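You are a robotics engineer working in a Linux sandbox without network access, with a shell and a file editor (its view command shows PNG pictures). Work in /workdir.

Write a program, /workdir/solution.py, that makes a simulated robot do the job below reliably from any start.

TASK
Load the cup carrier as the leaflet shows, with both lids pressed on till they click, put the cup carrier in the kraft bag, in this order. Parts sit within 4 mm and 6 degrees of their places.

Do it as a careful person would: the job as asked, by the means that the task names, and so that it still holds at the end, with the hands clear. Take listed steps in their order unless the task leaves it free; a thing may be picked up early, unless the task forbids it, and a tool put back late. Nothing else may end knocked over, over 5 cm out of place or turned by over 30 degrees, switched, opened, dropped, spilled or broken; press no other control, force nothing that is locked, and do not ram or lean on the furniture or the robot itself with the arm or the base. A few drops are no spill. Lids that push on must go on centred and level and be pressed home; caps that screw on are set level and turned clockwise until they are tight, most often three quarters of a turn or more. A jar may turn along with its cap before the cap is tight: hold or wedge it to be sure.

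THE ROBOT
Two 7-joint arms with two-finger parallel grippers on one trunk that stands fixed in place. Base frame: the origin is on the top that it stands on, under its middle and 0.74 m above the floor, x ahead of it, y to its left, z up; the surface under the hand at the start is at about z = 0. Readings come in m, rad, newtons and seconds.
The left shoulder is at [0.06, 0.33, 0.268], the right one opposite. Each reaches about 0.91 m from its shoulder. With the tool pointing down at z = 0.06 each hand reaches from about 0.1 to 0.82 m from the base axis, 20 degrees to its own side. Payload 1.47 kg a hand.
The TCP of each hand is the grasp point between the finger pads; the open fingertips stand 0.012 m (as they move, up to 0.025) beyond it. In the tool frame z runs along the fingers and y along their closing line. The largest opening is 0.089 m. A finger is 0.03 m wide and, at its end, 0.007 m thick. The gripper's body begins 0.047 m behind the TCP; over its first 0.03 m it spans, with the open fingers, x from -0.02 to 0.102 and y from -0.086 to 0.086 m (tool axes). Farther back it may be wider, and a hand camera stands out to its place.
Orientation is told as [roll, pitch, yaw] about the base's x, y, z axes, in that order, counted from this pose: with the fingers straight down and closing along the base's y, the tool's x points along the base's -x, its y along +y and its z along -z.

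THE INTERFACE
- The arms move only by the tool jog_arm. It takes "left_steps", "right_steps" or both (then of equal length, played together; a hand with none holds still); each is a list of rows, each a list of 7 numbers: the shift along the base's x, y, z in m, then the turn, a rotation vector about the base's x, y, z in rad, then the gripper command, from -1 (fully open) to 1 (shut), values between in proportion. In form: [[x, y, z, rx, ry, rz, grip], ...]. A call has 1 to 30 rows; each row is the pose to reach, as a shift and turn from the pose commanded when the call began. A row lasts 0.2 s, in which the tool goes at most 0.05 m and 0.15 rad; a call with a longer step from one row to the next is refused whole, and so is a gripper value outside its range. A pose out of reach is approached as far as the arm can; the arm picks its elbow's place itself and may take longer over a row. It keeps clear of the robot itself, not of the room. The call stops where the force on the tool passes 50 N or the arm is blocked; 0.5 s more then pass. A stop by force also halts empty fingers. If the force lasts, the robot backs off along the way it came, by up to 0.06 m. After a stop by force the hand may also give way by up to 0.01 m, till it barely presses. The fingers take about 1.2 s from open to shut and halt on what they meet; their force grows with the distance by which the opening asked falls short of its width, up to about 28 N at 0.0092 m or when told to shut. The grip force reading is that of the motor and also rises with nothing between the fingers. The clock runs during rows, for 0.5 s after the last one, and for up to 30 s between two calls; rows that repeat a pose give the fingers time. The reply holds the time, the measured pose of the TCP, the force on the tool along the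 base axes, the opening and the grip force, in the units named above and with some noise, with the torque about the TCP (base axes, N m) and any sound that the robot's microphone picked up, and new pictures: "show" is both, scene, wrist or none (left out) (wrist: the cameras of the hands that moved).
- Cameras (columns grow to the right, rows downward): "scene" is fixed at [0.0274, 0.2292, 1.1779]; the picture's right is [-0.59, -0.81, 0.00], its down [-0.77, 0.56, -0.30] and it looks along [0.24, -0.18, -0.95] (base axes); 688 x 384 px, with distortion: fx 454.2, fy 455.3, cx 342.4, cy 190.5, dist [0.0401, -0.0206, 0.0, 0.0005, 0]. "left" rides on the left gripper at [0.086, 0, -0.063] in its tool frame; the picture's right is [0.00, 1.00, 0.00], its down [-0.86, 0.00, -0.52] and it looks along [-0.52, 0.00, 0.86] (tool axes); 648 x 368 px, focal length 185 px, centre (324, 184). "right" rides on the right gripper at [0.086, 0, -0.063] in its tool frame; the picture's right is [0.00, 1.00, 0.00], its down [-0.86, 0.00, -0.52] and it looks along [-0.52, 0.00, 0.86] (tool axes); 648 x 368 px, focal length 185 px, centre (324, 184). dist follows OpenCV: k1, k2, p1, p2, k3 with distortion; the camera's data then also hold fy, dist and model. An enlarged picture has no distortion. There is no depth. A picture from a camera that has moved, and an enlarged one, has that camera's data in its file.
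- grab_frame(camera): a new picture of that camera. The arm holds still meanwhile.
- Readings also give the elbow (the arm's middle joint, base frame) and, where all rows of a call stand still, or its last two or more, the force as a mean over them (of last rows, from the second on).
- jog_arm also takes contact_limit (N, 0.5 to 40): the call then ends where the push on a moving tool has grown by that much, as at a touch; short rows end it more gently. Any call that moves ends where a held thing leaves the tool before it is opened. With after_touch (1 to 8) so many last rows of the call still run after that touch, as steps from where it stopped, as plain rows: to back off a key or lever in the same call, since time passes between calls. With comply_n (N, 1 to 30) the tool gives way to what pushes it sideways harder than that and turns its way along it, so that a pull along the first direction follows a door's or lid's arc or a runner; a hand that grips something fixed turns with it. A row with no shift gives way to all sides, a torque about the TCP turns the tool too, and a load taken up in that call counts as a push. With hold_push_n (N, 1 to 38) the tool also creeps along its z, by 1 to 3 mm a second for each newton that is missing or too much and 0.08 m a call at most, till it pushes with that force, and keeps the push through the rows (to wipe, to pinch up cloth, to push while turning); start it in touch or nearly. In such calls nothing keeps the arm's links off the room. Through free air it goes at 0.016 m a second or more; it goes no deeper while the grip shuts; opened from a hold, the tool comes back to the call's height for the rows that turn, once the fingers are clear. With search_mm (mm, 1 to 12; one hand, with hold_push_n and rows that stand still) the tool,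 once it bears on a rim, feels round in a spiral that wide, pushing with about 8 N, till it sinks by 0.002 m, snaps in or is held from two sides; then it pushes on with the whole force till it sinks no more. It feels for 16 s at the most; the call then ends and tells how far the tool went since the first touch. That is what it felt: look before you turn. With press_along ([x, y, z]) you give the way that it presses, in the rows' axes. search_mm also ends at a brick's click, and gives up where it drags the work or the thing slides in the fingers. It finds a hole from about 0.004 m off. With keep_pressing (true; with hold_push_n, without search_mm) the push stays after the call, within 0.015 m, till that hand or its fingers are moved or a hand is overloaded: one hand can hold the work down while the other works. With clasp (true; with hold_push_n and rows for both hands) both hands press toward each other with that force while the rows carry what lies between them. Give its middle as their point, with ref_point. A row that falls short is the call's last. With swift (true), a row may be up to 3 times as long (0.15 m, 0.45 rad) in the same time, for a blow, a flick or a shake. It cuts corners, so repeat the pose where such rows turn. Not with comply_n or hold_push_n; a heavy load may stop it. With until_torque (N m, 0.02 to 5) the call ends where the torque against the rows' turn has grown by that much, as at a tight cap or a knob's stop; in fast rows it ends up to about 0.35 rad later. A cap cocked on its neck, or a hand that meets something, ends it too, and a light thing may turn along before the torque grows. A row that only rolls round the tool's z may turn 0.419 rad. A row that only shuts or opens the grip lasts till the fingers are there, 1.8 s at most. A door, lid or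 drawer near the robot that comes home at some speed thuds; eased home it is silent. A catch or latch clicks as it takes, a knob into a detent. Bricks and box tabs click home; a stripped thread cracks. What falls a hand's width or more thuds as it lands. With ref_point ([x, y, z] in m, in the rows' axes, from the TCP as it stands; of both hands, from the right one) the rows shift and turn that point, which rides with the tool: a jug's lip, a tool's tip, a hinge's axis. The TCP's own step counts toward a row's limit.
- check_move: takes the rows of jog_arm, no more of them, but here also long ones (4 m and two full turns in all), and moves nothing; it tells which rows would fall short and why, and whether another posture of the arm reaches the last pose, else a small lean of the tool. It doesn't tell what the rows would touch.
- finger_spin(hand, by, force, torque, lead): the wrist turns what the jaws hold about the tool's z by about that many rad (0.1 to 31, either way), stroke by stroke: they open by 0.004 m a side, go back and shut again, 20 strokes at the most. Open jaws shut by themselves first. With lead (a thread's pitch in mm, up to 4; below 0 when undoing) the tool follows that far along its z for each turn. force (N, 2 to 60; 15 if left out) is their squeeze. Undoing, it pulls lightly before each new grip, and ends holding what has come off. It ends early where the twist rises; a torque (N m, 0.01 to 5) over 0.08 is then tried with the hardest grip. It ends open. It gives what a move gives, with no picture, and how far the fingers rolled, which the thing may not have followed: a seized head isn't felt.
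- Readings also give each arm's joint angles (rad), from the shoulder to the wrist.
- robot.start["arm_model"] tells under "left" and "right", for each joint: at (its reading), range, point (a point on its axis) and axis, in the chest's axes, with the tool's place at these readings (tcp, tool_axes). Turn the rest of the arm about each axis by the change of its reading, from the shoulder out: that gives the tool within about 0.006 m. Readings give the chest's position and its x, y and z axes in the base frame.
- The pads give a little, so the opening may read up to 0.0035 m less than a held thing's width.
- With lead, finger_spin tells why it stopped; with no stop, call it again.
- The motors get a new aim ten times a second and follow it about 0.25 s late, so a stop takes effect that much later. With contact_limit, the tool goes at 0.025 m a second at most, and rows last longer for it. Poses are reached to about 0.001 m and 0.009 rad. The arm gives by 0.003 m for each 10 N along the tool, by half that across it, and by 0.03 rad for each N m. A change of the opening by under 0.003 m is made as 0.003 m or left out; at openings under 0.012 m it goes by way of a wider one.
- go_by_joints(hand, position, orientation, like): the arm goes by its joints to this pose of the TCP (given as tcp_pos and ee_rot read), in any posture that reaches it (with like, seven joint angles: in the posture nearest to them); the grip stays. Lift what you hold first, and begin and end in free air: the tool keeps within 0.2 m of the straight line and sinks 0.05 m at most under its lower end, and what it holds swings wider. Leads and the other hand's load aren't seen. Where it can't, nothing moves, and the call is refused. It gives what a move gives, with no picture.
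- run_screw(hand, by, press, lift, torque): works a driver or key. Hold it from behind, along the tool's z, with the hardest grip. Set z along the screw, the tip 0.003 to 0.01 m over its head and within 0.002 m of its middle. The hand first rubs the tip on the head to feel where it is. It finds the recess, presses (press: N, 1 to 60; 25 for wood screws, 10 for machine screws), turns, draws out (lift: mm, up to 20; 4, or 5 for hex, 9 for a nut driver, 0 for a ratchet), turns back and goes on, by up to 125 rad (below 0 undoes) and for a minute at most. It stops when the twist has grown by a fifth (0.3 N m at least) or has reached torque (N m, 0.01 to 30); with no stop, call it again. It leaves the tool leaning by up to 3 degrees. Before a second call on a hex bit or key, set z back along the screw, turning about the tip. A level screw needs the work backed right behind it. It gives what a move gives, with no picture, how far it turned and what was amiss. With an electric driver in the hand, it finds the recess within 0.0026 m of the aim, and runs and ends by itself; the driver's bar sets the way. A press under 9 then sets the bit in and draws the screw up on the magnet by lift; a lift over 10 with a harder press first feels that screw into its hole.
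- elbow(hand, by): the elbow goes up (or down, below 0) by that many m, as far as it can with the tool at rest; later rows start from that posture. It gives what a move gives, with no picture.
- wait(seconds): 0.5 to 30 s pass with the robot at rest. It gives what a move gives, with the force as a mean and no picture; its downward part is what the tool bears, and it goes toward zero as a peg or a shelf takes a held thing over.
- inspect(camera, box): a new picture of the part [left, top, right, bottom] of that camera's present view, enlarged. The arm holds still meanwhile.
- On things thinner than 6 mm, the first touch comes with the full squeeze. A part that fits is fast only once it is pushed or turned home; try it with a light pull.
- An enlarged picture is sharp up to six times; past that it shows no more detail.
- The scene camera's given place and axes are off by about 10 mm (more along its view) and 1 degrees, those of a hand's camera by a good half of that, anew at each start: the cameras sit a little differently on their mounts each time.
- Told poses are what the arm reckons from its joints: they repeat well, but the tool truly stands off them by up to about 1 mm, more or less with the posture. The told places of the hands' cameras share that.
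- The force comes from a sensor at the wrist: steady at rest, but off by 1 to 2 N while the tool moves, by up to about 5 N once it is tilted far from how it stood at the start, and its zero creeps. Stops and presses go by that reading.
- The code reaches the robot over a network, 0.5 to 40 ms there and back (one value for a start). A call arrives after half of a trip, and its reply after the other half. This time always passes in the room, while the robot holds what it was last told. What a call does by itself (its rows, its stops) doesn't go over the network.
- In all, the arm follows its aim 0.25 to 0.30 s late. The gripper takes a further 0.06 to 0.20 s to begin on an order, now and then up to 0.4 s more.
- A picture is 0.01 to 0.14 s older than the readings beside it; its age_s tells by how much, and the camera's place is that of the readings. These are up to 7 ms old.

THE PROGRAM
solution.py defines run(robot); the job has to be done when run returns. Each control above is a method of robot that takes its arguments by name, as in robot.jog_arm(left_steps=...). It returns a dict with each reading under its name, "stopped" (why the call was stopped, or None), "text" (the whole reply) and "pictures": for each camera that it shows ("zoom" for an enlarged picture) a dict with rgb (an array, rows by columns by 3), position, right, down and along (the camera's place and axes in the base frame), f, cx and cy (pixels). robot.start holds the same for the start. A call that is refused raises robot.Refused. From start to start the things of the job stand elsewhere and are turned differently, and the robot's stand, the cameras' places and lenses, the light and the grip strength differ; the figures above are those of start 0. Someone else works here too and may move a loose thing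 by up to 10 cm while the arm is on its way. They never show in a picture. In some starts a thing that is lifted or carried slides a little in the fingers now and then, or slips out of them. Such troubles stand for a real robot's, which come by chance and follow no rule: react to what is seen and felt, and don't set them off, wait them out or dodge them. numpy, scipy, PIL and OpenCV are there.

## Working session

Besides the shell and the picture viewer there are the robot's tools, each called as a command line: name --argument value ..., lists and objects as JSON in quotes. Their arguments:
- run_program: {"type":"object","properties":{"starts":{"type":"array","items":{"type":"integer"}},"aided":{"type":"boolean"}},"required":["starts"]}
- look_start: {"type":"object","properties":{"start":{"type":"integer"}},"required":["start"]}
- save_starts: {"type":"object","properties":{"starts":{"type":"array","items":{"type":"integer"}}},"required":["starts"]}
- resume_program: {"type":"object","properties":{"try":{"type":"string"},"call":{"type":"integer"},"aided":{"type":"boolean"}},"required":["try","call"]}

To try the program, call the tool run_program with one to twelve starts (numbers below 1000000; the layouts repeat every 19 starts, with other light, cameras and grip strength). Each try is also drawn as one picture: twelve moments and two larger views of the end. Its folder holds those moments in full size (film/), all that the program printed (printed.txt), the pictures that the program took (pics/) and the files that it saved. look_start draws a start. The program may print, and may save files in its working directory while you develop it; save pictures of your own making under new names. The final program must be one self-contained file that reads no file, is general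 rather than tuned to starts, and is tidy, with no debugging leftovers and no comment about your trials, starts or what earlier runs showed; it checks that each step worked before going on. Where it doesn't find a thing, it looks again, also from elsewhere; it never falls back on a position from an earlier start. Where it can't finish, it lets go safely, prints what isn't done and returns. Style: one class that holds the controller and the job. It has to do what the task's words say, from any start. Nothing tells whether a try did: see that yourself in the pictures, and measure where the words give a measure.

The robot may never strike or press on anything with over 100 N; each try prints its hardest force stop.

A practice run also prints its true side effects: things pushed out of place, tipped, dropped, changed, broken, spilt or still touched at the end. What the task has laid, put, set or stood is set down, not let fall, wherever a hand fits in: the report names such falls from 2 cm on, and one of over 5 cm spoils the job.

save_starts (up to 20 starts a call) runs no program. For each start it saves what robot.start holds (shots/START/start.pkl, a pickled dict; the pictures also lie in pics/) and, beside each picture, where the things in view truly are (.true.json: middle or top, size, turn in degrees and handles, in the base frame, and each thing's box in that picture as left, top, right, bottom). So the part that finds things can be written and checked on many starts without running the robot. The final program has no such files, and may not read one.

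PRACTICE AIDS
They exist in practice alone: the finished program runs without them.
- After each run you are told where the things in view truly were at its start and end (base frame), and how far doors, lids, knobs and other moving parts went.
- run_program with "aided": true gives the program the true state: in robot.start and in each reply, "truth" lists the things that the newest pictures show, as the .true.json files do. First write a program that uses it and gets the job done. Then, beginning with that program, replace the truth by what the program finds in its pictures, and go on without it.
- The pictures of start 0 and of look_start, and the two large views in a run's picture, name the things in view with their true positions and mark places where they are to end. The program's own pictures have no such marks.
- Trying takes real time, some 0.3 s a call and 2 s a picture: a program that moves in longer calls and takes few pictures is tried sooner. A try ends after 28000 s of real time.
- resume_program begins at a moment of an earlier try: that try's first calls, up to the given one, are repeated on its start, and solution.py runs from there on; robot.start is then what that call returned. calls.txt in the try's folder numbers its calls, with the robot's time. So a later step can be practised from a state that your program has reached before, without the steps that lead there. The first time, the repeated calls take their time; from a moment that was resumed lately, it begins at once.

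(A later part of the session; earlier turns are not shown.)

```bash
cd /workdir; cat src/12_edges.py src/15_class.py src/20_kin.py src/30_motion.py
```

```text
# ---------------------------------------------------------------------------------- their edges

# An edge point has a place, a tangent, a direction in which its mix of colours (tone) rises, a
# direction from which it can be seen (none for the flank of a round body) and a weight for the
# opposite contrast, which an outline can have. Round things are drawn with their x toward the eye.
EDGE = np.dtype([(name, float, 3) for name in ("point", "tangent", "rise", "facing", "tone")] + [("flip", float)])
WHITE, KRAFT, AMBER = np.array([0, 0.4, 0.6]), np.array([0.4, 0.6, 0]), np.array([0, 1.5, -1.5])
RED = np.array([1, -1, 0])


def edge(point, tangent, rise, facing, tone, flip):
    edges = np.zeros(len(point), EDGE)
    for name, value in zip(EDGE.names, (point, tangent, rise, facing, tone, flip)):
        edges[name] = value
    return edges


def ring(radius, height, tone, centre=(0, 0), side=0, flip=0.0):
    """A level circle with more of the tone inside or above it: all of it, its near (1) or its far side (-1)."""
    angles = np.linspace(-1.3, 1.3, int(8 + radius * 400)) if side else np.arange(0, 1, 1 / int(12 + radius * 800)) * 2 * np.pi
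    out = np.c_[np.cos(angles), np.sin(angles), 0 * angles] * (side or 1)
    return edge(radius * out + (*centre, height), np.cross(Z, out), Z if side > 0 else -out, out if side > 0 else Z, tone, flip)


def beneath(edges):
    """The same edges as seen from below."""
    edges["facing"] = -Z
    return edges


def ends(top, foot, height, top_tone, foot_tone):
    """What a round body with these radii shows of its two ends once it lies on its side."""
    upper = ring(top, height, -top_tone, side=1, flip=0.4)
    upper["facing"] = unit(upper["facing"] - 2 * Z)
    return np.concatenate([upper, beneath(ring(foot, 0, foot_tone, side=-1, flip=0.4))])


def flanks(low, high, tone, flip=0.5):
    """Both outlines of a round body between two (radius, height) pairs."""
    radius, height = np.linspace(low, high, int(3 + (high[1] - low[1]) * 200))[1:-1].T
    slope = (high[0] - low[0]) / (high[1] - low[1])
    return np.concatenate([edge(np.c_[0 * radius, side * radius, height], (0, side * slope, 1), -side * Y, 0, tone, flip) for side in (1, -1)])


def line(start, end, rise, facing, tone, flip=0.0, trim=0.003):
    along = unit(np.subtract(end, start))
    count = int(2 + 55 * np.linalg.norm(np.subtract(end, start)) ** 0.75)
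    return edge(np.linspace(start + trim * along, end - trim * along, count), along, rise, facing, tone, flip)


def square(x, y, height, tone, centre=(0, 0), facing=(0, 1), flip=0.0, trim=0.003):
    """A level rectangle with more of the tone inside, seen from a mix of (outside, above)."""
    corners = np.array([(x, y, 0), (-x, y, 0), (-x, -y, 0), (x, -y, 0), (x, y, 0)]) + (*centre, height)
    return np.concatenate([line(start, end, -out, facing[0] * out + facing[1] * Z, tone, flip, trim)
                           for start, end, out in zip(corners, corners[1:], (Y, -X, -Y, X))])


def uprights(x, y, low, high, tone):
    """The upright edges of a thin slab that lies along x, as seen on its faces and, from nearly straight on, on its ends."""
    return np.concatenate([line((end * x, face * y, low), (end * x, face * y, high), rise, facing, tone, 0.5)
                           for end, face in product((1, -1), repeat=2) for rise, facing in ((-end * X, face * Y), (-face * Y, end * X / 8))])


def turned(frame, edges):
    edges = edges.copy()
    edges["point"] = moved(frame, edges["point"])
    for name in ("tangent", "rise", "facing"):
        edges[name] = edges[name] @ frame[:3, :3].T
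    return edges


# The first list of each kind holds the edges that the search looks for, the second those that only sharpen the fit.
CURVES = {
    "vial": ([ring(0.0113, 0.069, WHITE, flip=0.4)],
             [ring(0.0113, 0.0557, WHITE - AMBER, side=1), flanks((0.0113, 0.056), (0.0113, 0.069), WHITE),
              flanks((0.0108, 0), (0.0108, 0.056), AMBER, 0.2), ring(0.0108, 0.0013, AMBER, side=1, flip=0.2),
              ends(0.0113, 0.0108, 0.069, WHITE, AMBER)]),
    "cup": ([ring(0.0303, 0.115, WHITE, flip=0.4), ring(0.0252, 0.115, -WHITE), ring(0.0224, 0.115, WHITE), ring(0.0079, 0.115, -WHITE)],
            [ring(0.0285, 0.102, WHITE, side=1), ring(0.0277, 0.0866, -WHITE, side=1), ring(0.0263, 0.0594, WHITE, side=1),
             flanks((0.0263, 0.06), (0.0277, 0.086), WHITE), flanks((0.0225, 0), (0.0256, 0.058), -WHITE),
             ends(0.0303, 0.0225, 0.115, WHITE, -WHITE)]),
    "lid": ([ring(0.0322, 0.0057, WHITE, flip=0.3), ring(0.0038, 0.015, -WHITE, flip=0.4)],
            [ring(0.0322, 0, WHITE, side=1, flip=0.5), ring(0.0249, 0.0197, WHITE, flip=0.5), ring(0.0208, 0.0197, -WHITE, flip=0.5),
             beneath(ring(0.0325, 0, WHITE, flip=0.3)), beneath(ring(0.0038, 0.0145, -WHITE, flip=0.4)),
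             beneath(ring(0.0263, 0.0058, -WHITE, side=-1, flip=0.3))]),
    "straw": ([ring(0.0043, 0.15, WHITE, flip=0.4)],
              [ring(0.005, band + side * 0.0039, side * WHITE, side=1) for band in (0.0239, 0.1261) for side in (1, -1)]
              + [flanks((0.005, low), (0.005, high), WHITE) for low, high in ((0, 0.02), (0.028, 0.122), (0.13, 0.15))]
              + [ring(0.0045, 0.001, WHITE, side=1, flip=0.4), ends(0.0045, 0.0045, 0.15, WHITE, WHITE)]),
    "napkin": ([square(0.025, 0.007, 0.0894, WHITE, flip=0.4, trim=0.002)],
               [square(0.025, 0.007, 0.0565, WHITE, facing=(1, 0)), square(0.025, 0.007, 0.0335, -WHITE, facing=(1, 0)),
                square(0.025, 0.007, 0, WHITE, facing=(1, 0), flip=0.4), uprights(0.025, 0.007, 0.056, 0.09, WHITE),
                uprights(0.025, 0.007, 0, 0.0335, WHITE)]),
    "stand": ([square(0.095, 0.0275, 0.0393, KRAFT, trim=0.008)], [square(0.095, 0.0275, 0.0005, AMBER, facing=(1, 0), trim=0.008)]),
    "carrier": ([square(0.097, 0.057, 0.0494, KRAFT), square(0.027, 0.009, 0.0494, -KRAFT, (0, 0.036))]
                + [ring(radius, 0.0494, -KRAFT, (side * x, y)) for side in (1, -1)
                   for x, y, radius in ((0.049, 0.036, 0.0119), (0.08, 0.036, 0.0061), (0.0515, -0.0175, 0.0265))],
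                [ring(0.0335, 0.0504, -side * RED, (side * 0.0515, -0.0175)) for side in (1, -1)]
                + [line((x, -0.049, 0.177), (x, 0.021, 0.177), -np.sign(x) * X, Z, KRAFT, 0.4, 0.01) for x in (0.003, -0.003)]),
    "bag": ([square(0.079, 0.118, 0.0005, AMBER / 2 + KRAFT / 2)], [square(0.0905, 0.132, 0.16, 3 * KRAFT, flip=1)]),
    "leaflet": ([turned(BOARD, square(0.21, 0.1485, 0, WHITE, (0, 0.1485), trim=0.006))], []),
}
EDGES = {kind: np.concatenate(first + second) for kind, (first, second) in CURVES.items()}


def facing_edges(kind, eye):
    """The edges of a thing that face an eye, both in its own frame."""
    edges, far = EDGES[kind].copy(), np.hypot(*eye[:2]) + 1e-9
    if kind in ("vial", "cup", "lid", "straw"):
        flank = ~edges["facing"].any(1)
        points, tangents = edges["point"][flank], edges["tangent"][flank]
        sine = (points[:, 1] + tangents[:, 1] * (eye[2] - points[:, 2])) / far
        edges["point"][flank, :2] = points[:, 1:2] * np.c_[sine, np.sqrt(np.maximum(1 - sine ** 2, 0))]
        edges["facing"][flank] = (np.abs(sine) < 0.8)[:, None] * unit(X + Z * eye[2] / far)
        edges = turned(pose(turn=Z * np.arctan2(eye[1], eye[0])), edges)
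    sight = unit(eye - edges["point"])
    return edges[((sight * edges["facing"]).sum(1) > 0.1) & (np.abs((sight * edges["tangent"]).sum(1)) < 0.97)]


def rests(kind, leans, heights=(0,), axes=(X,)):
    """Frames of a thing that leans so much, its middle over the origin and its lowest point at one of the heights."""
    frames = []
    for angle, height, axis in product(leans, heights, axes):
        points = moved(pose(turn=axis * angle), EDGES[kind]["point"])
        frames.append(pose((*-(points.min(0) + points.max(0))[:2] / 2, height - points[:, 2].min()), axis * angle))
    return frames


# How a thing that has fallen may have come to rest, other than standing on the table: (flat, propped up).
SHELVES, LEDGES, SLANTS = (0.04, 0.05), (0, 0.013, 0.026, 0.04), np.arange(0.25, 1.55, 0.25)
FALLEN = {
    "vial": (rests("vial", [np.pi / 2], (0, *SHELVES)) + rests("vial", [0], SHELVES), rests("vial", [*SLANTS, *SLANTS + 1.5], LEDGES)),
    "napkin": (rests("napkin", [np.pi / 2], (0, *SHELVES), (X, Y)) + rests("napkin", [0], SHELVES), rests("napkin", SLANTS, LEDGES, (X, Y))),
    "cup": (rests("cup", [1.503]), rests("cup", [*SLANTS, 1.75, 2], LEDGES[:2])),
    "lid": (rests("lid", [np.pi], (0, *SHELVES)) + rests("lid", [0], SHELVES), rests("lid", [*SLANTS, *SLANTS + 1.45], LEDGES)),
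    "straw": (rests("straw", [np.pi / 2], (0, *SHELVES)), rests("straw", np.arange(0.2, 1.55, 0.1), LEDGES[:2])),
}

# How freely a fit may shift a thing along x, y and z and turn it about them; in the fingers, those of the tool.
STANDING = np.array([0.005, 0.005, 1e-6, 1e-6, 1e-6, 0.05])
NEARBY = np.array([0.005, 0.005, 0.002, 1e-6, 1e-6, 0.05])
SEATED = np.array([0.002, 0.002, 0.001, 0.025, 0.025, 0.01])
PROPPED = np.array([0.005, 0.005, 0.005, 0.1, 0.1, 0.05])
GRIPPED = np.array([0.0015, 0.00015, 0.0015, 0.002, 0.03, 0.002])
SURE = 0.3
class Thing:
    """Something on the table, or seated in another thing, its base."""

    def __init__(self, kind, place, base=None, colour=None):
        self.kind, self.place, self.base, self.colour = kind, place, base, colour

    @property
    def frame(self):
        return self.base.frame @ self.place if self.base else self.place

    @frame.setter
    def frame(self, frame):
        self.place = np.linalg.inv(self.base.frame) @ frame if self.base else frame

    @property
    def socketed(self):
        """Whether it sits in a hole or on a rim, where it can lean a little."""
        return bool(self.base) and self.kind != "carrier"

    @property
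    def entry(self):
        """The shifts, in base axes, by which it has to come into its place; None where that is straight down."""
        return BAG_ENTRY @ self.base.frame[:3, :3].T if self.base and self.base.kind == "bag" else None

    @contextmanager
    def imagined(self, frame):
        """Take it to be in another frame for the time being."""
        before = self.base, self.place
        self.base, self.place = None, frame
        yield
        self.base, self.place = before

    def rests_on(self, other):
        """Whether it is the other thing or goes along with it."""
        return self is other or bool(self.base and self.base.rests_on(other))


class View:
    """A picture from a hand's camera, with the tool, the fingers and the spheres round the robot as they stood."""

    def __init__(self, hand, picture, tool, jaws, body):
        self.hand, self.tool, self.jaws, self.body = hand, tool, jaws, body
        axes = np.transpose([picture[name] for name in ("right", "down", "along")])
        self.told = pose(picture["position"], Rotation.from_matrix(axes).as_rotvec())
        self.focal, self.centre = picture["f"], np.array([picture["cx"], picture["cy"]]) - 0.5
        self.rgb = picture["rgb"]
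        self.size = np.array(self.rgb.shape[1::-1])
        self.features = None


class Missing(Exception):
    """The things given are not seen where they were."""


class Unfinished(Exception):
    """The job cannot go on."""


class Packer:
    """Drives the two arms and does the job with them."""

    def __init__(self, robot):
        self.robot, self.reply = robot, robot.start
        self.arms = {hand: self.build_arm(hand) for hand in SIDE}
        for hand, arm in self.arms.items():
            arm.stops = np.array([self.folded(hand, bearing, *spot) for bearing in np.arange(-1.6, 2.9, 0.4)
                                  for spot in ((0.15, 0.58), (0.3, 0.45), (0.48, 0.45))])
            arm.other = self.folded(OTHER[hand], 2.8, 0.35, 0.5)
        self.working = "left"
        self.opening = dict.fromkeys(SIDE, OPEN)
        self.mounts = {hand: np.zeros(6) for hand in SIDE}
        self.things = []
        self.held = self.way = None
        self.hover = 0.3
        self.ground = None
        self.clicked = False
        self.vouched, self.failures = [], []
        self.chance = np.random.default_rng(0)

    # ------------------------------------------------------------------------------ readings

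    def call(self, control, **arguments):
        self.reply = getattr(self.robot, control)(**arguments)
        self.clicked |= "snap" in self.reply["text"]

    def all(self, kind):
        return [thing for thing in self.things if thing.kind == kind]

    def holds(self, kind):
        return bool(self.held) and self.held.kind == kind

    def joints(self, hand):
        return np.array(self.reply[hand + "_joint angles"])

    def tool(self, hand):
        turn = Rotation.from_euler("xyz", self.reply[hand + "_ee_rot"]).as_rotvec()
        return pose(self.reply[hand + "_tcp_pos"], turn) @ DOWN


    # ------------------------------------------------------------------------------ kinematics

    def build_arm(self, hand):
        """The arm's joints, tool and cover of spheres with all joints at zero, in the base frame."""
        model = self.robot.start["arm_model"][hand]
        chest = pose(self.reply["chest position"])
        chest[:3, :3] = np.transpose(self.reply["chest axes"])
        tool = pose(model["tcp"])
        tool[:3, :3] = Rotation.from_matrix(np.transpose(model["tool_axes"])).as_matrix()
        low, high = np.transpose(model["range"])
        arm = SimpleNamespace(points=moved(chest, np.array(model["point"])), tool=chest @ tool, low=low, high=high,
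                              axes=unit(np.array(model["axis"]) @ chest[:3, :3].T))
        frames = self.link_frames(arm, -np.array([model["at"]]))[0]
        arm.points = np.array([moved(frame, point) for frame, point in zip(frames, arm.points)])
        arm.axes = np.einsum("nij,nj->ni", frames[:7, :3, :3], arm.axes)
        arm.tool = frames[7] @ arm.tool
        arm.shoulder = arm.points[1]
        covers = [beads(start, end, radius) for _, start, end, radius in LINKS]
        arm.beads = np.vstack(covers) * [1, SIDE[hand], 1, 1] + np.r_[arm.shoulder, 0]
        arm.links = np.repeat([link[0] for link in LINKS], [len(cover) for cover in covers])
        return arm

    @staticmethod
    def link_frames(arm, postures):
        """For each posture, how the base and the seven links have moved from the zero posture."""
        frames = [np.tile(np.eye(4), (len(postures), 1, 1))]
        for point, axis, angles in zip(arm.points, arm.axes, postures.T):
            cross = np.cross(np.eye(3), axis)
            joint = frames[0].copy()
            joint[:, :3, :3] += np.sin(angles)[:, None, None] * cross + (1 - np.cos(angles))[:, None, None] * (cross @ cross)
            joint[:, :3, 3] = point - joint[:, :3, :3] @ point
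            frames.append(frames[-1] @ joint)
        return np.stack(frames, 1)

    def tool_at(self, hand, postures):
        return self.link_frames(self.arms[hand], np.atleast_2d(postures))[:, 7] @ self.arms[hand].tool

    def solve(self, hand, tools, seeds, rounds=45):
        """Postures near the seeds that reach the tool poses, and which of them do."""
        arm, postures = self.arms[hand], np.array(seeds, float)
        for _ in range(rounds):
            frames = self.link_frames(arm, postures)
            reached = frames[:, 7] @ arm.tool
            axes = np.einsum("nkij,kj->nki", frames[:, :7, :3, :3], arm.axes)
            points = np.einsum("nkij,kj->nki", frames[:, :7, :3, :3], arm.points) + frames[:, :7, :3, 3]
            error = np.c_[tools[..., :3, 3] - reached[:, :3, 3], 0.3 * turn_between(reached, tools)]
            effect = np.concatenate([np.cross(axes, reached[:, None, :3, 3] - points), 0.3 * axes], 2)
            normal = np.swapaxes(effect, 1, 2) @ effect + 1e-4 * np.eye(6)
            step = (effect @ np.linalg.solve(normal, error[..., None]))[..., 0]
            step /= np.maximum(1, np.abs(step).max(1, keepdims=True) / 0.3)
            postures = np.clip(postures + step, arm.low + 0.05, arm.high - 0.05)
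        return postures, np.linalg.norm(error, axis=1) < 5e-4

    def plain_posture(self, hand, tool):
        """The elbow-up posture for a tool pose, or None."""
        offset = tool[:3, 3] - self.arms[hand].shoulder
        bearing = -SIDE[hand] * np.arctan2(offset[1], offset[0])
        postures, good = self.solve(hand, tool, [[bearing, 0, 0, 1.6, 0, 1.6, roll] for roll in (-2, 0, 2)])
        return min(postures[good], key=lambda q: abs(q[2]) + abs(q[4]), default=None)

    def folded(self, hand, bearing, reach, height, roll=0.0):
        """A posture with the tool upright, so far from the shoulder on a bearing counted outward."""
        arm = self.arms[hand]
        tool = pose(arm.shoulder * [1, 1, 0] + [reach, 0, height], Z * np.pi) @ DOWN
        posture = self.solve(hand, tool, [[0, 0, 0, 1.6, 0, 1.6, 0]])[0][0]
        return posture + [-bearing, 0, 0, 0, 0, 0, roll]

    # ------------------------------------------------------------------------------ clearance

    def spheres(self, hand, postures, opening, load=None):
        """Centres for each posture, radii and link numbers of the spheres that cover an arm and its load."""
        arm = self.arms[hand]
        extra = hand_beads(opening) if load is None else np.vstack([hand_beads(opening), load])
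        cover = np.vstack([arm.beads, np.c_[moved(arm.tool, extra[:, :3]), extra[:, 3]]])
        links = np.r_[arm.links, np.full(len(extra), 7)]
        frames = self.link_frames(arm, np.atleast_2d(postures))
        centres = np.concatenate([cover[links == k, :3] @ np.swapaxes(frames[:, k, :3, :3], 1, 2) + frames[:, k, None, :3, 3]
                                  for k in range(8)], 1)
        return centres, cover[:, 3], links

    def robot_gap(self, hand, postures, opening, load=None, other=None):
        """For each posture, the least gap between the arm and the rest of the robot."""
        centres, radii, links = self.spheres(hand, postures, opening, load)
        far, far_radii, _ = self.spheres(OTHER[hand], self.joints(OTHER[hand]) if other is None else other, OPEN)
        fixed = np.vstack([MAST, np.c_[far[0], far_radii]])
        moving = links > 1
        apart = links[moving, None] - links >= np.where(links[moving, None] == 7, 3, 4)
        reach = radii[moving, None] + np.r_[np.where(links < 5, radii, -1), fixed[:, 3]]
        reach[:, :len(links)][~apart] = -1
        return np.array([(cdist(own[moving], np.vstack([own, fixed[:, :3]])) - reach).min() for own in centres])

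    def room_gap(self, hand, postures, opening, solids, load=None, first_link=3, last_link=7):
        """For each posture, the least gap between these links of the arm and the solids."""
        centres, radii, links = self.spheres(hand, postures, opening, load)
        chosen = (links >= first_link) & (links <= last_link)
        return (distance(centres[:, chosen], solids) - radii[chosen]).min(1)

    def obstacles(self, moving=None, into_bag=False):
        """The solids of all known things but the one that moves, with the wall behind the leaflet."""
        bagging = moving and (into_bag or any(map(moving.rests_on, self.all("bag"))))
        extra = {"leaflet": [WALL], "bag": [] if bagging else [BAG_HANDLES]}
        return [solid for thing in self.things if not thing.rests_on(moving)
                for solid in placed(thing.frame, SOLIDS[thing.kind] + extra.get(thing.kind, []))] + ([] if self.all("leaflet") else UNSEEN)

    @staticmethod
    def load_beads(thing, way):
        """Spheres, in the tool frame, round a thing that is held this way."""
        return np.c_[moved(np.linalg.inv(way.tool), BEADS[thing.kind][:, :3]), BEADS[thing.kind][:, 3]]

    def transit_gap(self, hand, postures):
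        """For each posture, how much room is left beyond what a move through free air needs."""
        held, opening = self.held, self.opening[hand]
        load = self.load_beads(held, self.way) if held else None
        low = block((-2, 2), (-2, 2), (-1, 0.165 if self.all("bag") else 0.275))
        gap = np.min([self.robot_gap(hand, postures, opening, load) - 0.02,
                      self.room_gap(hand, postures, opening, self.obstacles(held) + [TABLE], load) - 0.02,
                      self.room_gap(hand, postures, opening, [low], load, first_link=7)], 0)
        if held and held.kind in ("cup", "carrier"):
            leans = lean(self.tool_at(hand, postures) @ np.linalg.inv(self.way.tool))
            gap = np.minimum(gap, 0.1 * (0.12 + 2 * lean(self.way.tool @ DOWN) - leans))
        return gap

    # ------------------------------------------------------------------------------ motion

    def jog(self, hand, changes, **options):
        rows = [[*map(float, change), 1 - 2 * self.opening[hand] / OPEN] for change in changes]
        self.call("jog_arm", **{hand + "_steps": rows}, **options)

    def glide(self, hand, target, step, **options):
        """Move the tool along a straight line, the carrier without a jolt; tells whether it got there."""
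        start = self.tool(hand)
        change = np.r_[target[:3, 3] - start[:3, 3], turn_between(start, target)]
        count = int(min(max(np.linalg.norm(change[:3]) / step, np.linalg.norm(change[3:]) / 0.05), 29)) + 1
        shares = eased(min(3 * count, 30)) if self.holds("carrier") else np.linspace(0, 1, count + 1)
        self.jog(hand, np.outer(shares[1:], change), **options)
        self.check_grip()
        return not self.reply["stopped"] and np.linalg.norm(self.tool(hand)[:3, 3] - target[:3, 3]) < 0.003

    def reach(self, hand, target):
        """Move the tool slowly, stopping at a touch; tells whether it got to the target."""
        self.glide(hand, target, 0.005, contact_limit=4)
        return np.linalg.norm(self.tool(hand)[:3, 3] - target[:3, 3]) < 0.003

    def grip(self, hand, opening):
        """Drive the fingers to an opening; gives the opening that they reach."""
        self.opening[hand] = opening
        self.jog(hand, np.zeros((2, 6)))
        return self.reply[hand + "_grip_width"]

    def swing(self, hand, posture):
        """Turn the joints evenly toward a posture, while the tool stays near a straight line; gives the share of the way made."""
        for share in (1, 0.5, 0.3, 0.15):
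            postures = self.joints(hand) + np.outer(np.linspace(0, share, 12), posture - self.joints(hand))
            tools = self.tool_at(hand, postures)
            points = tools[:, :3, 3]
            stray = cdist(points, np.linspace(points[0], points[-1], 12)).min(1).max()
            if stray < 0.15 and points[:, 2].min() > points[[0, -1], 2].min() - 0.035:
                angles = Rotation.from_matrix((tools[-1] @ DOWN)[:3, :3]).as_euler("xyz").tolist()
                with suppress(self.robot.Refused):
                    self.call("go_by_joints", hand=hand, position=points[-1].tolist(), orientation=angles, like=postures[-1].tolist())
                    return share if not self.reply["stopped"] and np.abs(self.joints(hand) - postures[-1]).max() < 0.7 else 0
        return self.carry(hand, posture) if np.abs(posture - self.joints(hand)).max() < 1 else 0

    def carry(self, hand, posture):
        """Lead the tool gently along the way toward a posture; the carrier is kept level, so that nothing in it tips."""
        joints, start = self.joints(hand), self.tool(hand)
        for share in (1, 0.5, 0.3, 0.15):
            tools = self.tool_at(hand, joints + np.outer(share * eased(30), posture - joints))
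            if self.holds("carrier"):
                tools = np.array([steadied(tool @ np.linalg.inv(self.way.tool), self.way.point) @ self.way.tool for tool in tools])
            if max(np.linalg.norm(np.diff(tools[:, :3, 3], axis=0), axis=1).max() / 0.025,
                   np.linalg.norm(turn_between(tools[:-1], tools[1:]), axis=1).max() / 0.09) < 1:
                break
        self.jog(hand, np.c_[tools[1:, :3, 3] - tools[0, :3, 3], turn_between(start, tools[1:])])
        return share if np.linalg.norm(self.tool(hand)[:3, 3] - tools[-1, :3, 3]) < 0.01 else 0

    def free_share(self, hand, start, end, least=0.0):
        """The share of the even way from one posture to another on which the transit gap stays above the least."""
        count = int(np.abs(end - start).max() / 0.1) + 1
        gaps = self.transit_gap(hand, np.linspace(start, end, count + 1)[1:])
        return np.argmax(np.r_[gaps < least, True]) / count

    def plain_stops(self, hand, ends):
        """Postures at which a way between two others may turn: above or beside them, or drawn in high."""
        shifts = [pose(Z * 0.12)] + [pose(0.14 * spin[:3, 0] + Z * 0.03) for spin in ROUND[::3]]
        beside, good = self.solve(hand, np.vstack([shift @ self.tool_at(hand, ends) for shift in shifts]), np.tile(ends, (len(shifts), 1)))
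        return np.vstack([beside[good], *(self.arms[hand].stops + np.r_[np.zeros(6), roll] for roll in ends[:, 6])])

    def winding_stops(self, hand, ends, need):
        """The postures along a winding way between two others: a tree of free legs grows from each until they meet."""
        arm, trees = self.arms[hand], [[[end]] for end in ends]

        def grow(side, aim):
            path = min(trees[side], key=lambda path: np.linalg.norm(path[-1] - aim))
            share = self.free_share(hand, path[-1], aim, need[side] * (len(path) == 1))
            tip = path[-1] + (aim - path[-1]) * (share if share == 1 else 0.7 * share)
            if share and self.transit_gap(hand, tip[None])[0] > 0.002:
                trees[side].append(path + [tip])
                return share
            return 0

        for side in (0, 1) * 600:
            aim = trees[side][self.chance.integers(len(trees[side]))][-1] + self.chance.normal(0, 0.4, 7)
            if grow(side, np.clip(aim, arm.low + 0.15, arm.high - 0.15)) and grow(1 - side, trees[side][-1][-1]) == 1:
                return np.array(trees[0][-1] + trees[1][-1])
        return ends

    def route(self, hand, ends, need, stops, barred):
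        """The postures after the first on the shortest free way between two, by some of the stops; or None."""
        nodes = np.vstack([ends, stops[self.transit_gap(hand, stops) > 0]])
        queue, done = [(0.0, 0.0, [0])], set()
        while queue:
            _, length, path = heapq.heappop(queue)
            leg = nodes[path[-2:]]
            if path[-1] in done or len(path) > 1 and (
                    any(np.abs(leg - other).max() < 0.2 for other in barred)
                    or self.free_share(hand, *leg, min(need[0] * (path[-2] == 0), need[1] * (path[-1] == 1))) < 1):
                continue
            if path[-1] == 1:
                return nodes[path[1:]]
            done.add(path[-1])
            ahead = length + 0.4 + np.linalg.norm(nodes - nodes[path[-1]], axis=1)
            for node in set(range(len(nodes))) - done:
                heapq.heappush(queue, (ahead[node] + np.linalg.norm(nodes[node] - ends[1]), ahead[node], path + [node]))
        return None

    def travel(self, hand, goal):
        """Take an arm through free air to a posture; tells whether it got there."""
        barred, way = [], goal[None]
        for _ in range(24):
            ends = np.array([self.joints(hand), goal])
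            need = np.minimum(self.transit_gap(hand, ends) - 0.003, 0)
            way = self.route(hand, ends, need, np.vstack([way[:-1], self.plain_stops(hand, ends)]), barred)
            if way is None:
                way = self.route(hand, ends, need, self.winding_stops(hand, ends, need), barred)
            if way is None:
                break
            share = (self.carry if self.holds("carrier") else self.swing)(hand, way[0])
            self.check_grip()
            if share == 1 and len(way) == 1:
                return True
            if share == 0:
                barred.append([ends[0], way[0]])
            way = way[int(share == 1):]
        return False

    def park(self, hand):
        """Swing an arm behind the table, out of the other's way; tells whether it is there."""
        posture = self.folded(hand, 2.8, 0.35, 0.5, self.joints(hand)[6])
        return np.abs(posture - self.joints(hand)).max() < 0.3 or self.travel(hand, posture)

    def use(self, hand):
        if not self.park(OTHER[hand]):
            raise Unfinished(f"the {OTHER[hand]} arm finds no way to its resting place")
        self.working = hand
```

```bash
cd /workdir; cat src/40_plan.py
```

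```text
    # ------------------------------------------------------------------------------ planning

    @staticmethod
    def hand_room(tools, opening, rise, solids):
        """For each tool pose, the least gap between the hand and the solids on its way straight up."""
        cloud = np.vstack([HAND_SKIN, skin(fingers(opening), 0.012)])
        near = [solid for solid in solids if distance(tools[0, :3, 3] + np.outer((0, 0.1, 0.2), Z), [solid]).min() < 0.3]
        points = cloud @ np.swapaxes(tools[:, :3, :3], 1, 2) + tools[:, None, :3, 3]
        gaps = [distance(points + Z * up, near).min(1) for up in np.linspace(0, rise, 4) ** 2 / rise]
        # A thin thing could pass between the points of the hand, so its own points are tried as well.
        for solid in near:
            if solid[1].min() < 0.008:
                spikes = (skin([solid], 0.02) - tools[:, None, :3, 3]) @ tools[:, :3, :3]
                gaps.append(distance(spikes, HAND_BODY + HAND_CAMERA + fingers(opening)).min(1))
        return np.min(gaps + [points[:, :len(HAND_SKIN), 2].min(1)], 0)

    def station(self, hand, thing, frames, way, opening, solids, path=None):
        """The best tool pose for holding a thing in one of these frames and the posture above it, or None.

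        The tool comes straight down, unless a path of shifts from that pose is given. The margin runs
        from 0, where something may be grazed, by TIGHT, where it only just clears, to 1 for ample room.
        """
        arm, tools, rise = self.arms[hand], frames @ way.tool, max(headroom(thing.kind, frames[0]), 0.05)
        tips = tools[:, 2, 3] + (tools[:, 2, :3] @ skin(fingers(opening), 0.1).T).min(1)
        tools = tools[(np.abs(tools[:, 2, 1]) < 0.3) & (tools[:, 2, 2] < 0.05) & (tips > -0.0005)]
        offset = frames[0, :3, 3] - arm.shoulder
        if not len(tools) or np.hypot(*offset[:2]) > 0.72 + 0.25 * np.hypot(*tools[0, :2, 2]):
            return None
        # The fingers come as close to what a lying thing rests on as the thing's own underside.
        room = self.hand_room(pose(Z * 0.004 * (lean(frames[0]) > 1)) @ tools, opening, rise, solids)
        margin = np.interp(room, (-0.002, 0.003, 0.015), (0, TIGHT, 1))
        for side, tool in self.failures:
            alike = (np.linalg.norm(tools[:, :3, 3] - tool[:3, 3], axis=1) < 0.03) & (np.linalg.norm(turn_between(tool, tools), axis=1) < 0.5)
            margin = np.where(alike & (side == hand), margin / 3 - 0.05, margin)
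        seeds = [[-SIDE[hand] * np.arctan2(offset[1], offset[0]) - swivel, -0.3, swivel, 1.9, 0, 1.5, roll]
                 for swivel, roll in ((0, -1.6), (0, 1.6), (0.6, -1.5), (-0.6, -1.5), (0.6, 1.5), (-0.6, 1.5))]
        tools, margin = np.repeat(tools, len(seeds), 0), np.repeat(margin, len(seeds))
        postures = above = np.resize(seeds, (len(tools), 7))
        load = self.load_beads(thing, way) - [0, 0, 0, 0.025]
        for step, shift in enumerate(np.linspace(Z * rise, 0, 5) if path is None else path):
            keep = margin > 0
            if not keep.any():
                return None
            tools, margin, above = tools[keep], margin[keep], above[keep]
            postures, good = self.solve(hand, pose(shift) @ tools, postures[keep], 6 if step else 25)
            if not step:
                above = postures
            slack = np.minimum(np.minimum(postures - arm.low, arm.high - postures).min(1), postures[:, 3] - 0.5)
            gaps = np.minimum(self.robot_gap(hand, postures, opening, load, arm.other),
                              self.room_gap(hand, postures, opening, solids + [TABLE], last_link=6))
            margin = np.min([margin, good * np.interp(slack, (0.05, 0.2), (0, 1)), np.interp(gaps, (0.01, 0.017, 0.042), (0, TIGHT, 1))], 0)
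        merit = np.sqrt(margin) - 0.8 * (margin < TIGHT) - 0.1 * np.abs(above[:, [2, 4]]).sum(1) - 0.01 * np.abs(above[:, 6])
        best = np.argmax(merit - (margin <= 0))
        return SimpleNamespace(margin=margin[best], merit=merit[best], tool=tools[best], above=above[best]) if margin[best] > 0 else None

    def picks(self, thing, spins=None):
        """The hands, holds and stations that can take a thing up, plainest holds first."""
        solids = self.obstacles(thing)
        spins = SPINS.get(thing.kind, ROUND)[:1 if thing.kind == "carrier" else None] if spins is None else spins
        if thing.kind in REVERSIBLE and lean(thing.frame) > 1.3:
            spins = np.concatenate([spins, spins @ about(Z * REVERSIBLE[thing.kind] / 2, X * np.pi)])
        frames = steadied(thing.frame, HOLDS[thing.kind][0].point) @ spins
        for way in HOLDS[thing.kind] if lean(thing.frame) < 0.85 else SIDE_HOLDS.get(thing.kind, []):
            for hand in (self.working, OTHER[self.working]):
                pick = self.station(hand, thing, frames, way, way.spread, solids)
                if pick:
                    yield hand, way, pick

    def grips(self, thing):
        """The hand and hold that have a thing now, or else its picks."""
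        return [(self.working, self.way, SimpleNamespace(merit=1, margin=1))] if thing is self.held else self.picks(thing)

    def best_pick(self, thing, spins=None):
        """A plan only to grip a thing, or None."""
        plans = [SimpleNamespace(thing=thing, hand=hand, way=way, pick=pick) for hand, way, pick in self.picks(thing, spins)]
        return max(plans, key=lambda plan: plan.pick.merit - plan.way.cost + 0.2 * (plan.hand == self.working), default=None)

    def plan(self, thing, seats, picks, spins=None):
        """The best of these picks that also brings the thing to one of the seats, or None."""
        solids, best = self.obstacles(thing, any(seat.entry is not None for seat in seats)), None
        spins = SPINS.get(thing.kind, ROUND) if spins is None else spins
        for hand, way, pick in picks:
            handicap = way.cost + 0.1 * (hand != self.working)
            if best and best.merit > 0.95 - way.cost:
                break
            for seat in seats:
                if not best or pick.merit - handicap > best.merit:
                    place = self.station(hand, thing, seat.frame @ spins, way, way.width + RELEASE, solids, seat.entry)
                    merit = place and 0.75 * min(pick.merit, place.merit) + 0.25 * max(pick.merit, place.merit) - handicap
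                    if place and (not best or merit > best.merit):
                        best = SimpleNamespace(merit=merit, margin=min(pick.margin, place.margin), thing=thing, hand=hand,
                                               way=way, pick=pick, place=place, seat=seat)
        return best

    def feet(self):
        """The solids on which the arms and the mast stand."""
        spots = [(arm.shoulder * [1, 1, 0], 0.065) for arm in self.arms.values()] + [(-0.01 * X, 0.04)]
        return [solid for spot, radius in spots for solid in placed(pose(spot), [post(radius, -0.1, 0.4)])]

    def clutter(self, thing):
        """All that takes up room on the table but this thing, the robot included."""
        bag = placed(self.all("bag")[0].frame, [block((-0.09, 0.09), (-0.13, 0.13), (0, 0.15))])
        return self.obstacles(thing) + self.feet() + bag + [block((-0.15, 0.06), (-0.05, 0.05), (0, 0.4))]

    def free_spots(self, thing, hand):
        """Frames on the table where a thing has room and this hand can work on it, the roomiest first."""
        grid = np.stack(np.meshgrid(np.arange(-0.2, 0.7, 0.02), np.arange(-0.8, 0.8, 0.02), [0]), -1).reshape(-1, 3)
        grid = grid[self.ground.find_simplex(grid[:, :2]) >= 0]
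        spins, probes = ROUND[:1], np.array([(0, 0, 0.01, 0.06), (0, 0, 0.2, 0.08)])
        if thing.kind == "carrier":
            spins, probes = ROUND, np.array([(x, y, 0.01, 0.03) for x in np.linspace(-0.08, 0.08, 6) for y in (-0.04, 0, 0.04)]
                                            + [(x, y, 0.2, 0.08) for x in (-0.07, 0, 0.07) for y in (-0.02, 0.05)])
        frames = np.array([pose(point) @ spins for point in grid]).reshape(-1, 4, 4)
        points = probes[:, :3] @ np.swapaxes(frames[:, :3, :3], 1, 2) + frames[:, None, :3, 3]
        room = (distance(points, self.clutter(thing)) - probes[:, 3]).min(1)
        reach = {side: np.linalg.norm(frames[:, :2, 3] - arm.shoulder[:2], axis=1) for side, arm in self.arms.items()}
        merit = np.minimum(room, 0.03) - 0.1 * np.abs(reach[hand] - 0.38) - 0.05 * np.maximum(reach[OTHER[hand]] - 0.55, 0)
        merit[room < 0] = -np.inf
        while np.isfinite(merit.max()):
            frame = frames[np.argmax(merit)]
            yield frame
            merit[(np.linalg.norm(frames[:, :2, 3] - frame[:2, 3], axis=1) < 0.06) & (frames[:, :3, 0] @ frame[:3, 0] > 0.8)] = -np.inf

    def plan_shift(self, thing, picks, part=None, lying=False):
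        """A plan that brings a thing to a free spot, or None.

        If a part is given, it has to be one after which that part can be loaded, or stood up if it lies.
        """
        with thing.imagined(pose(-Z)):
            wanted = picks if part in (None, thing) or not picks else list(self.picks(part))
        spots = islice(self.free_spots(thing, max(wanted, key=lambda pick: pick[2].merit)[0]), 5 if lying else 14) if wanted else ()
        for spot, rest in product(spots, ROUND[::4] @ FALLEN[thing.kind][0][0] if lying else ROUND[:1]):
            shift = self.plan(thing, [Thing(thing.kind, spot @ rest)], picks, ROUND[:1 if thing.kind == "carrier" else None])
            if shift and part:
                with thing.imagined(shift.place.tool @ np.linalg.inv(shift.way.tool)):
                    stands = islice(self.free_spots(part, shift.hand), 2 * (lean(part.frame) > 0.15 and part.kind != "straw"))
                    then = self.plan(part, self.seats(part) + [Thing(part.kind, stand) for stand in stands], self.picks(part))
            if shift and (not part or then and then.margin > 1.9 * TIGHT):
                return shift
        return None

    def moves(self, part):
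        """Plans that seat a part, then such that shift it, the carrier or a neighbour so that it can be seated."""
        thing, carrier = self.held or part, self.all("carrier")[0]
        if thing is part:
            yield self.plan(part, self.seats(part), self.grips(part))
        picks, fallen = list(self.grips(thing)), lean(thing.frame) > 0.15
        if picks and not (self.held or fallen or part is carrier):
            yield self.plan_shift(carrier, list(self.picks(carrier)), part)
        if thing.kind != "straw":
            yield self.plan_shift(thing, picks, part)
            yield (fallen or self.held) and self.plan_shift(thing, picks)
        if fallen and thing.kind in SIDE_HOLDS:
            yield self.plan_shift(thing, picks, thing, lying=True)
        for other in [] if self.held else self.things:
            if other.kind in HOLDS and other is not part and not other.base and np.linalg.norm(other.frame[:2, 3] - part.frame[:2, 3]) < 0.25:
                yield self.plan_shift(other, list(self.picks(other)), part)

    def plan_push(self, thing):
        """The hand, its way and station, and the shift by which shut fingers can push a thing to a roomier place; or None."""
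        points, clutter, solids = moved(thing.frame, SKINS[thing.kind]), self.clutter(thing), self.obstacles(thing)
        middle, centre, own = points.mean(0) * [1, 1, 0], self.ground.points.mean(0), placed(thing.frame, SOLIDS[thing.kind])

        def merit(shift):
            reach = min(np.linalg.norm((middle + shift - arm.shoulder)[:2]) for arm in self.arms.values())
            return min(distance(middle + shift + Z * 0.02, clutter), 0.1) - 0.4 * max(abs(reach - 0.43) - 0.12, 0) - 0.05 * np.linalg.norm(shift)

        for shift in sorted(np.vstack([length * ROUND[:, :3, 0] for length in (0.05, 0.1)]), key=merit, reverse=True):
            free = distance(points + np.linspace(0, shift, 6)[:, None], clutter).min(1)
            inward = self.ground.find_simplex((middle + shift)[:2]) >= 0 or shift[:2] @ unit(centre - middle[:2]) > 0.03
            if not inward or free.min() < min(free[0], 0.004) - 0.001:
                continue
            ahead, stroke = unit(shift), shift + 0.015 * unit(shift)
            rays = middle + Z * 0.005 + np.outer((0, 0.012, -0.012, 0.022, -0.022), np.cross(Z, ahead)) - np.arange(0, 0.15, 0.003)[:, None, None] * ahead
            starts = rays[len(rays) - np.argmax(distance(rays, own)[::-1] < 0.022, 0) - 1, range(5)] * [1, 1, 0]
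            frames = np.concatenate([pose(start, Z * np.arctan2(*ahead[1::-1])) @ ROUND[::2] for start in starts])
            swept = [solid for share in (0, 0.5, 1) for solid in placed(pose(-share * stroke), solids)] + own
            for way, hand in product(PUSHES, (self.working, OTHER[self.working])):
                tips = np.array([moved(frame @ way.tool, skin(fingers(0)[::4], 0.004)) + 0.025 * ahead for frame in frames])
                meeting = distance(tips, own).min(1) < -0.003
                station = meeting.any() and self.station(hand, thing, frames[meeting], way, 0, swept, [Z * 0.27, Z * 0.14, Z * 0, stroke / 2, stroke])
                if station:
                    return SimpleNamespace(hand=hand, way=way, station=station, stroke=stroke, shift=shift)
        return None

    def next_move(self, part):
        """The first move toward seating a part that has some room to spare, else the roomiest, else None."""
        tight = []
        for plan in filter(None, self.moves(part)):
            if plan.margin > (1 if self.held else 1.7) * TIGHT:
                return plan
            tight.append(plan)
        return max(tight, key=lambda plan: min(plan.margin, TIGHT), default=None)
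```

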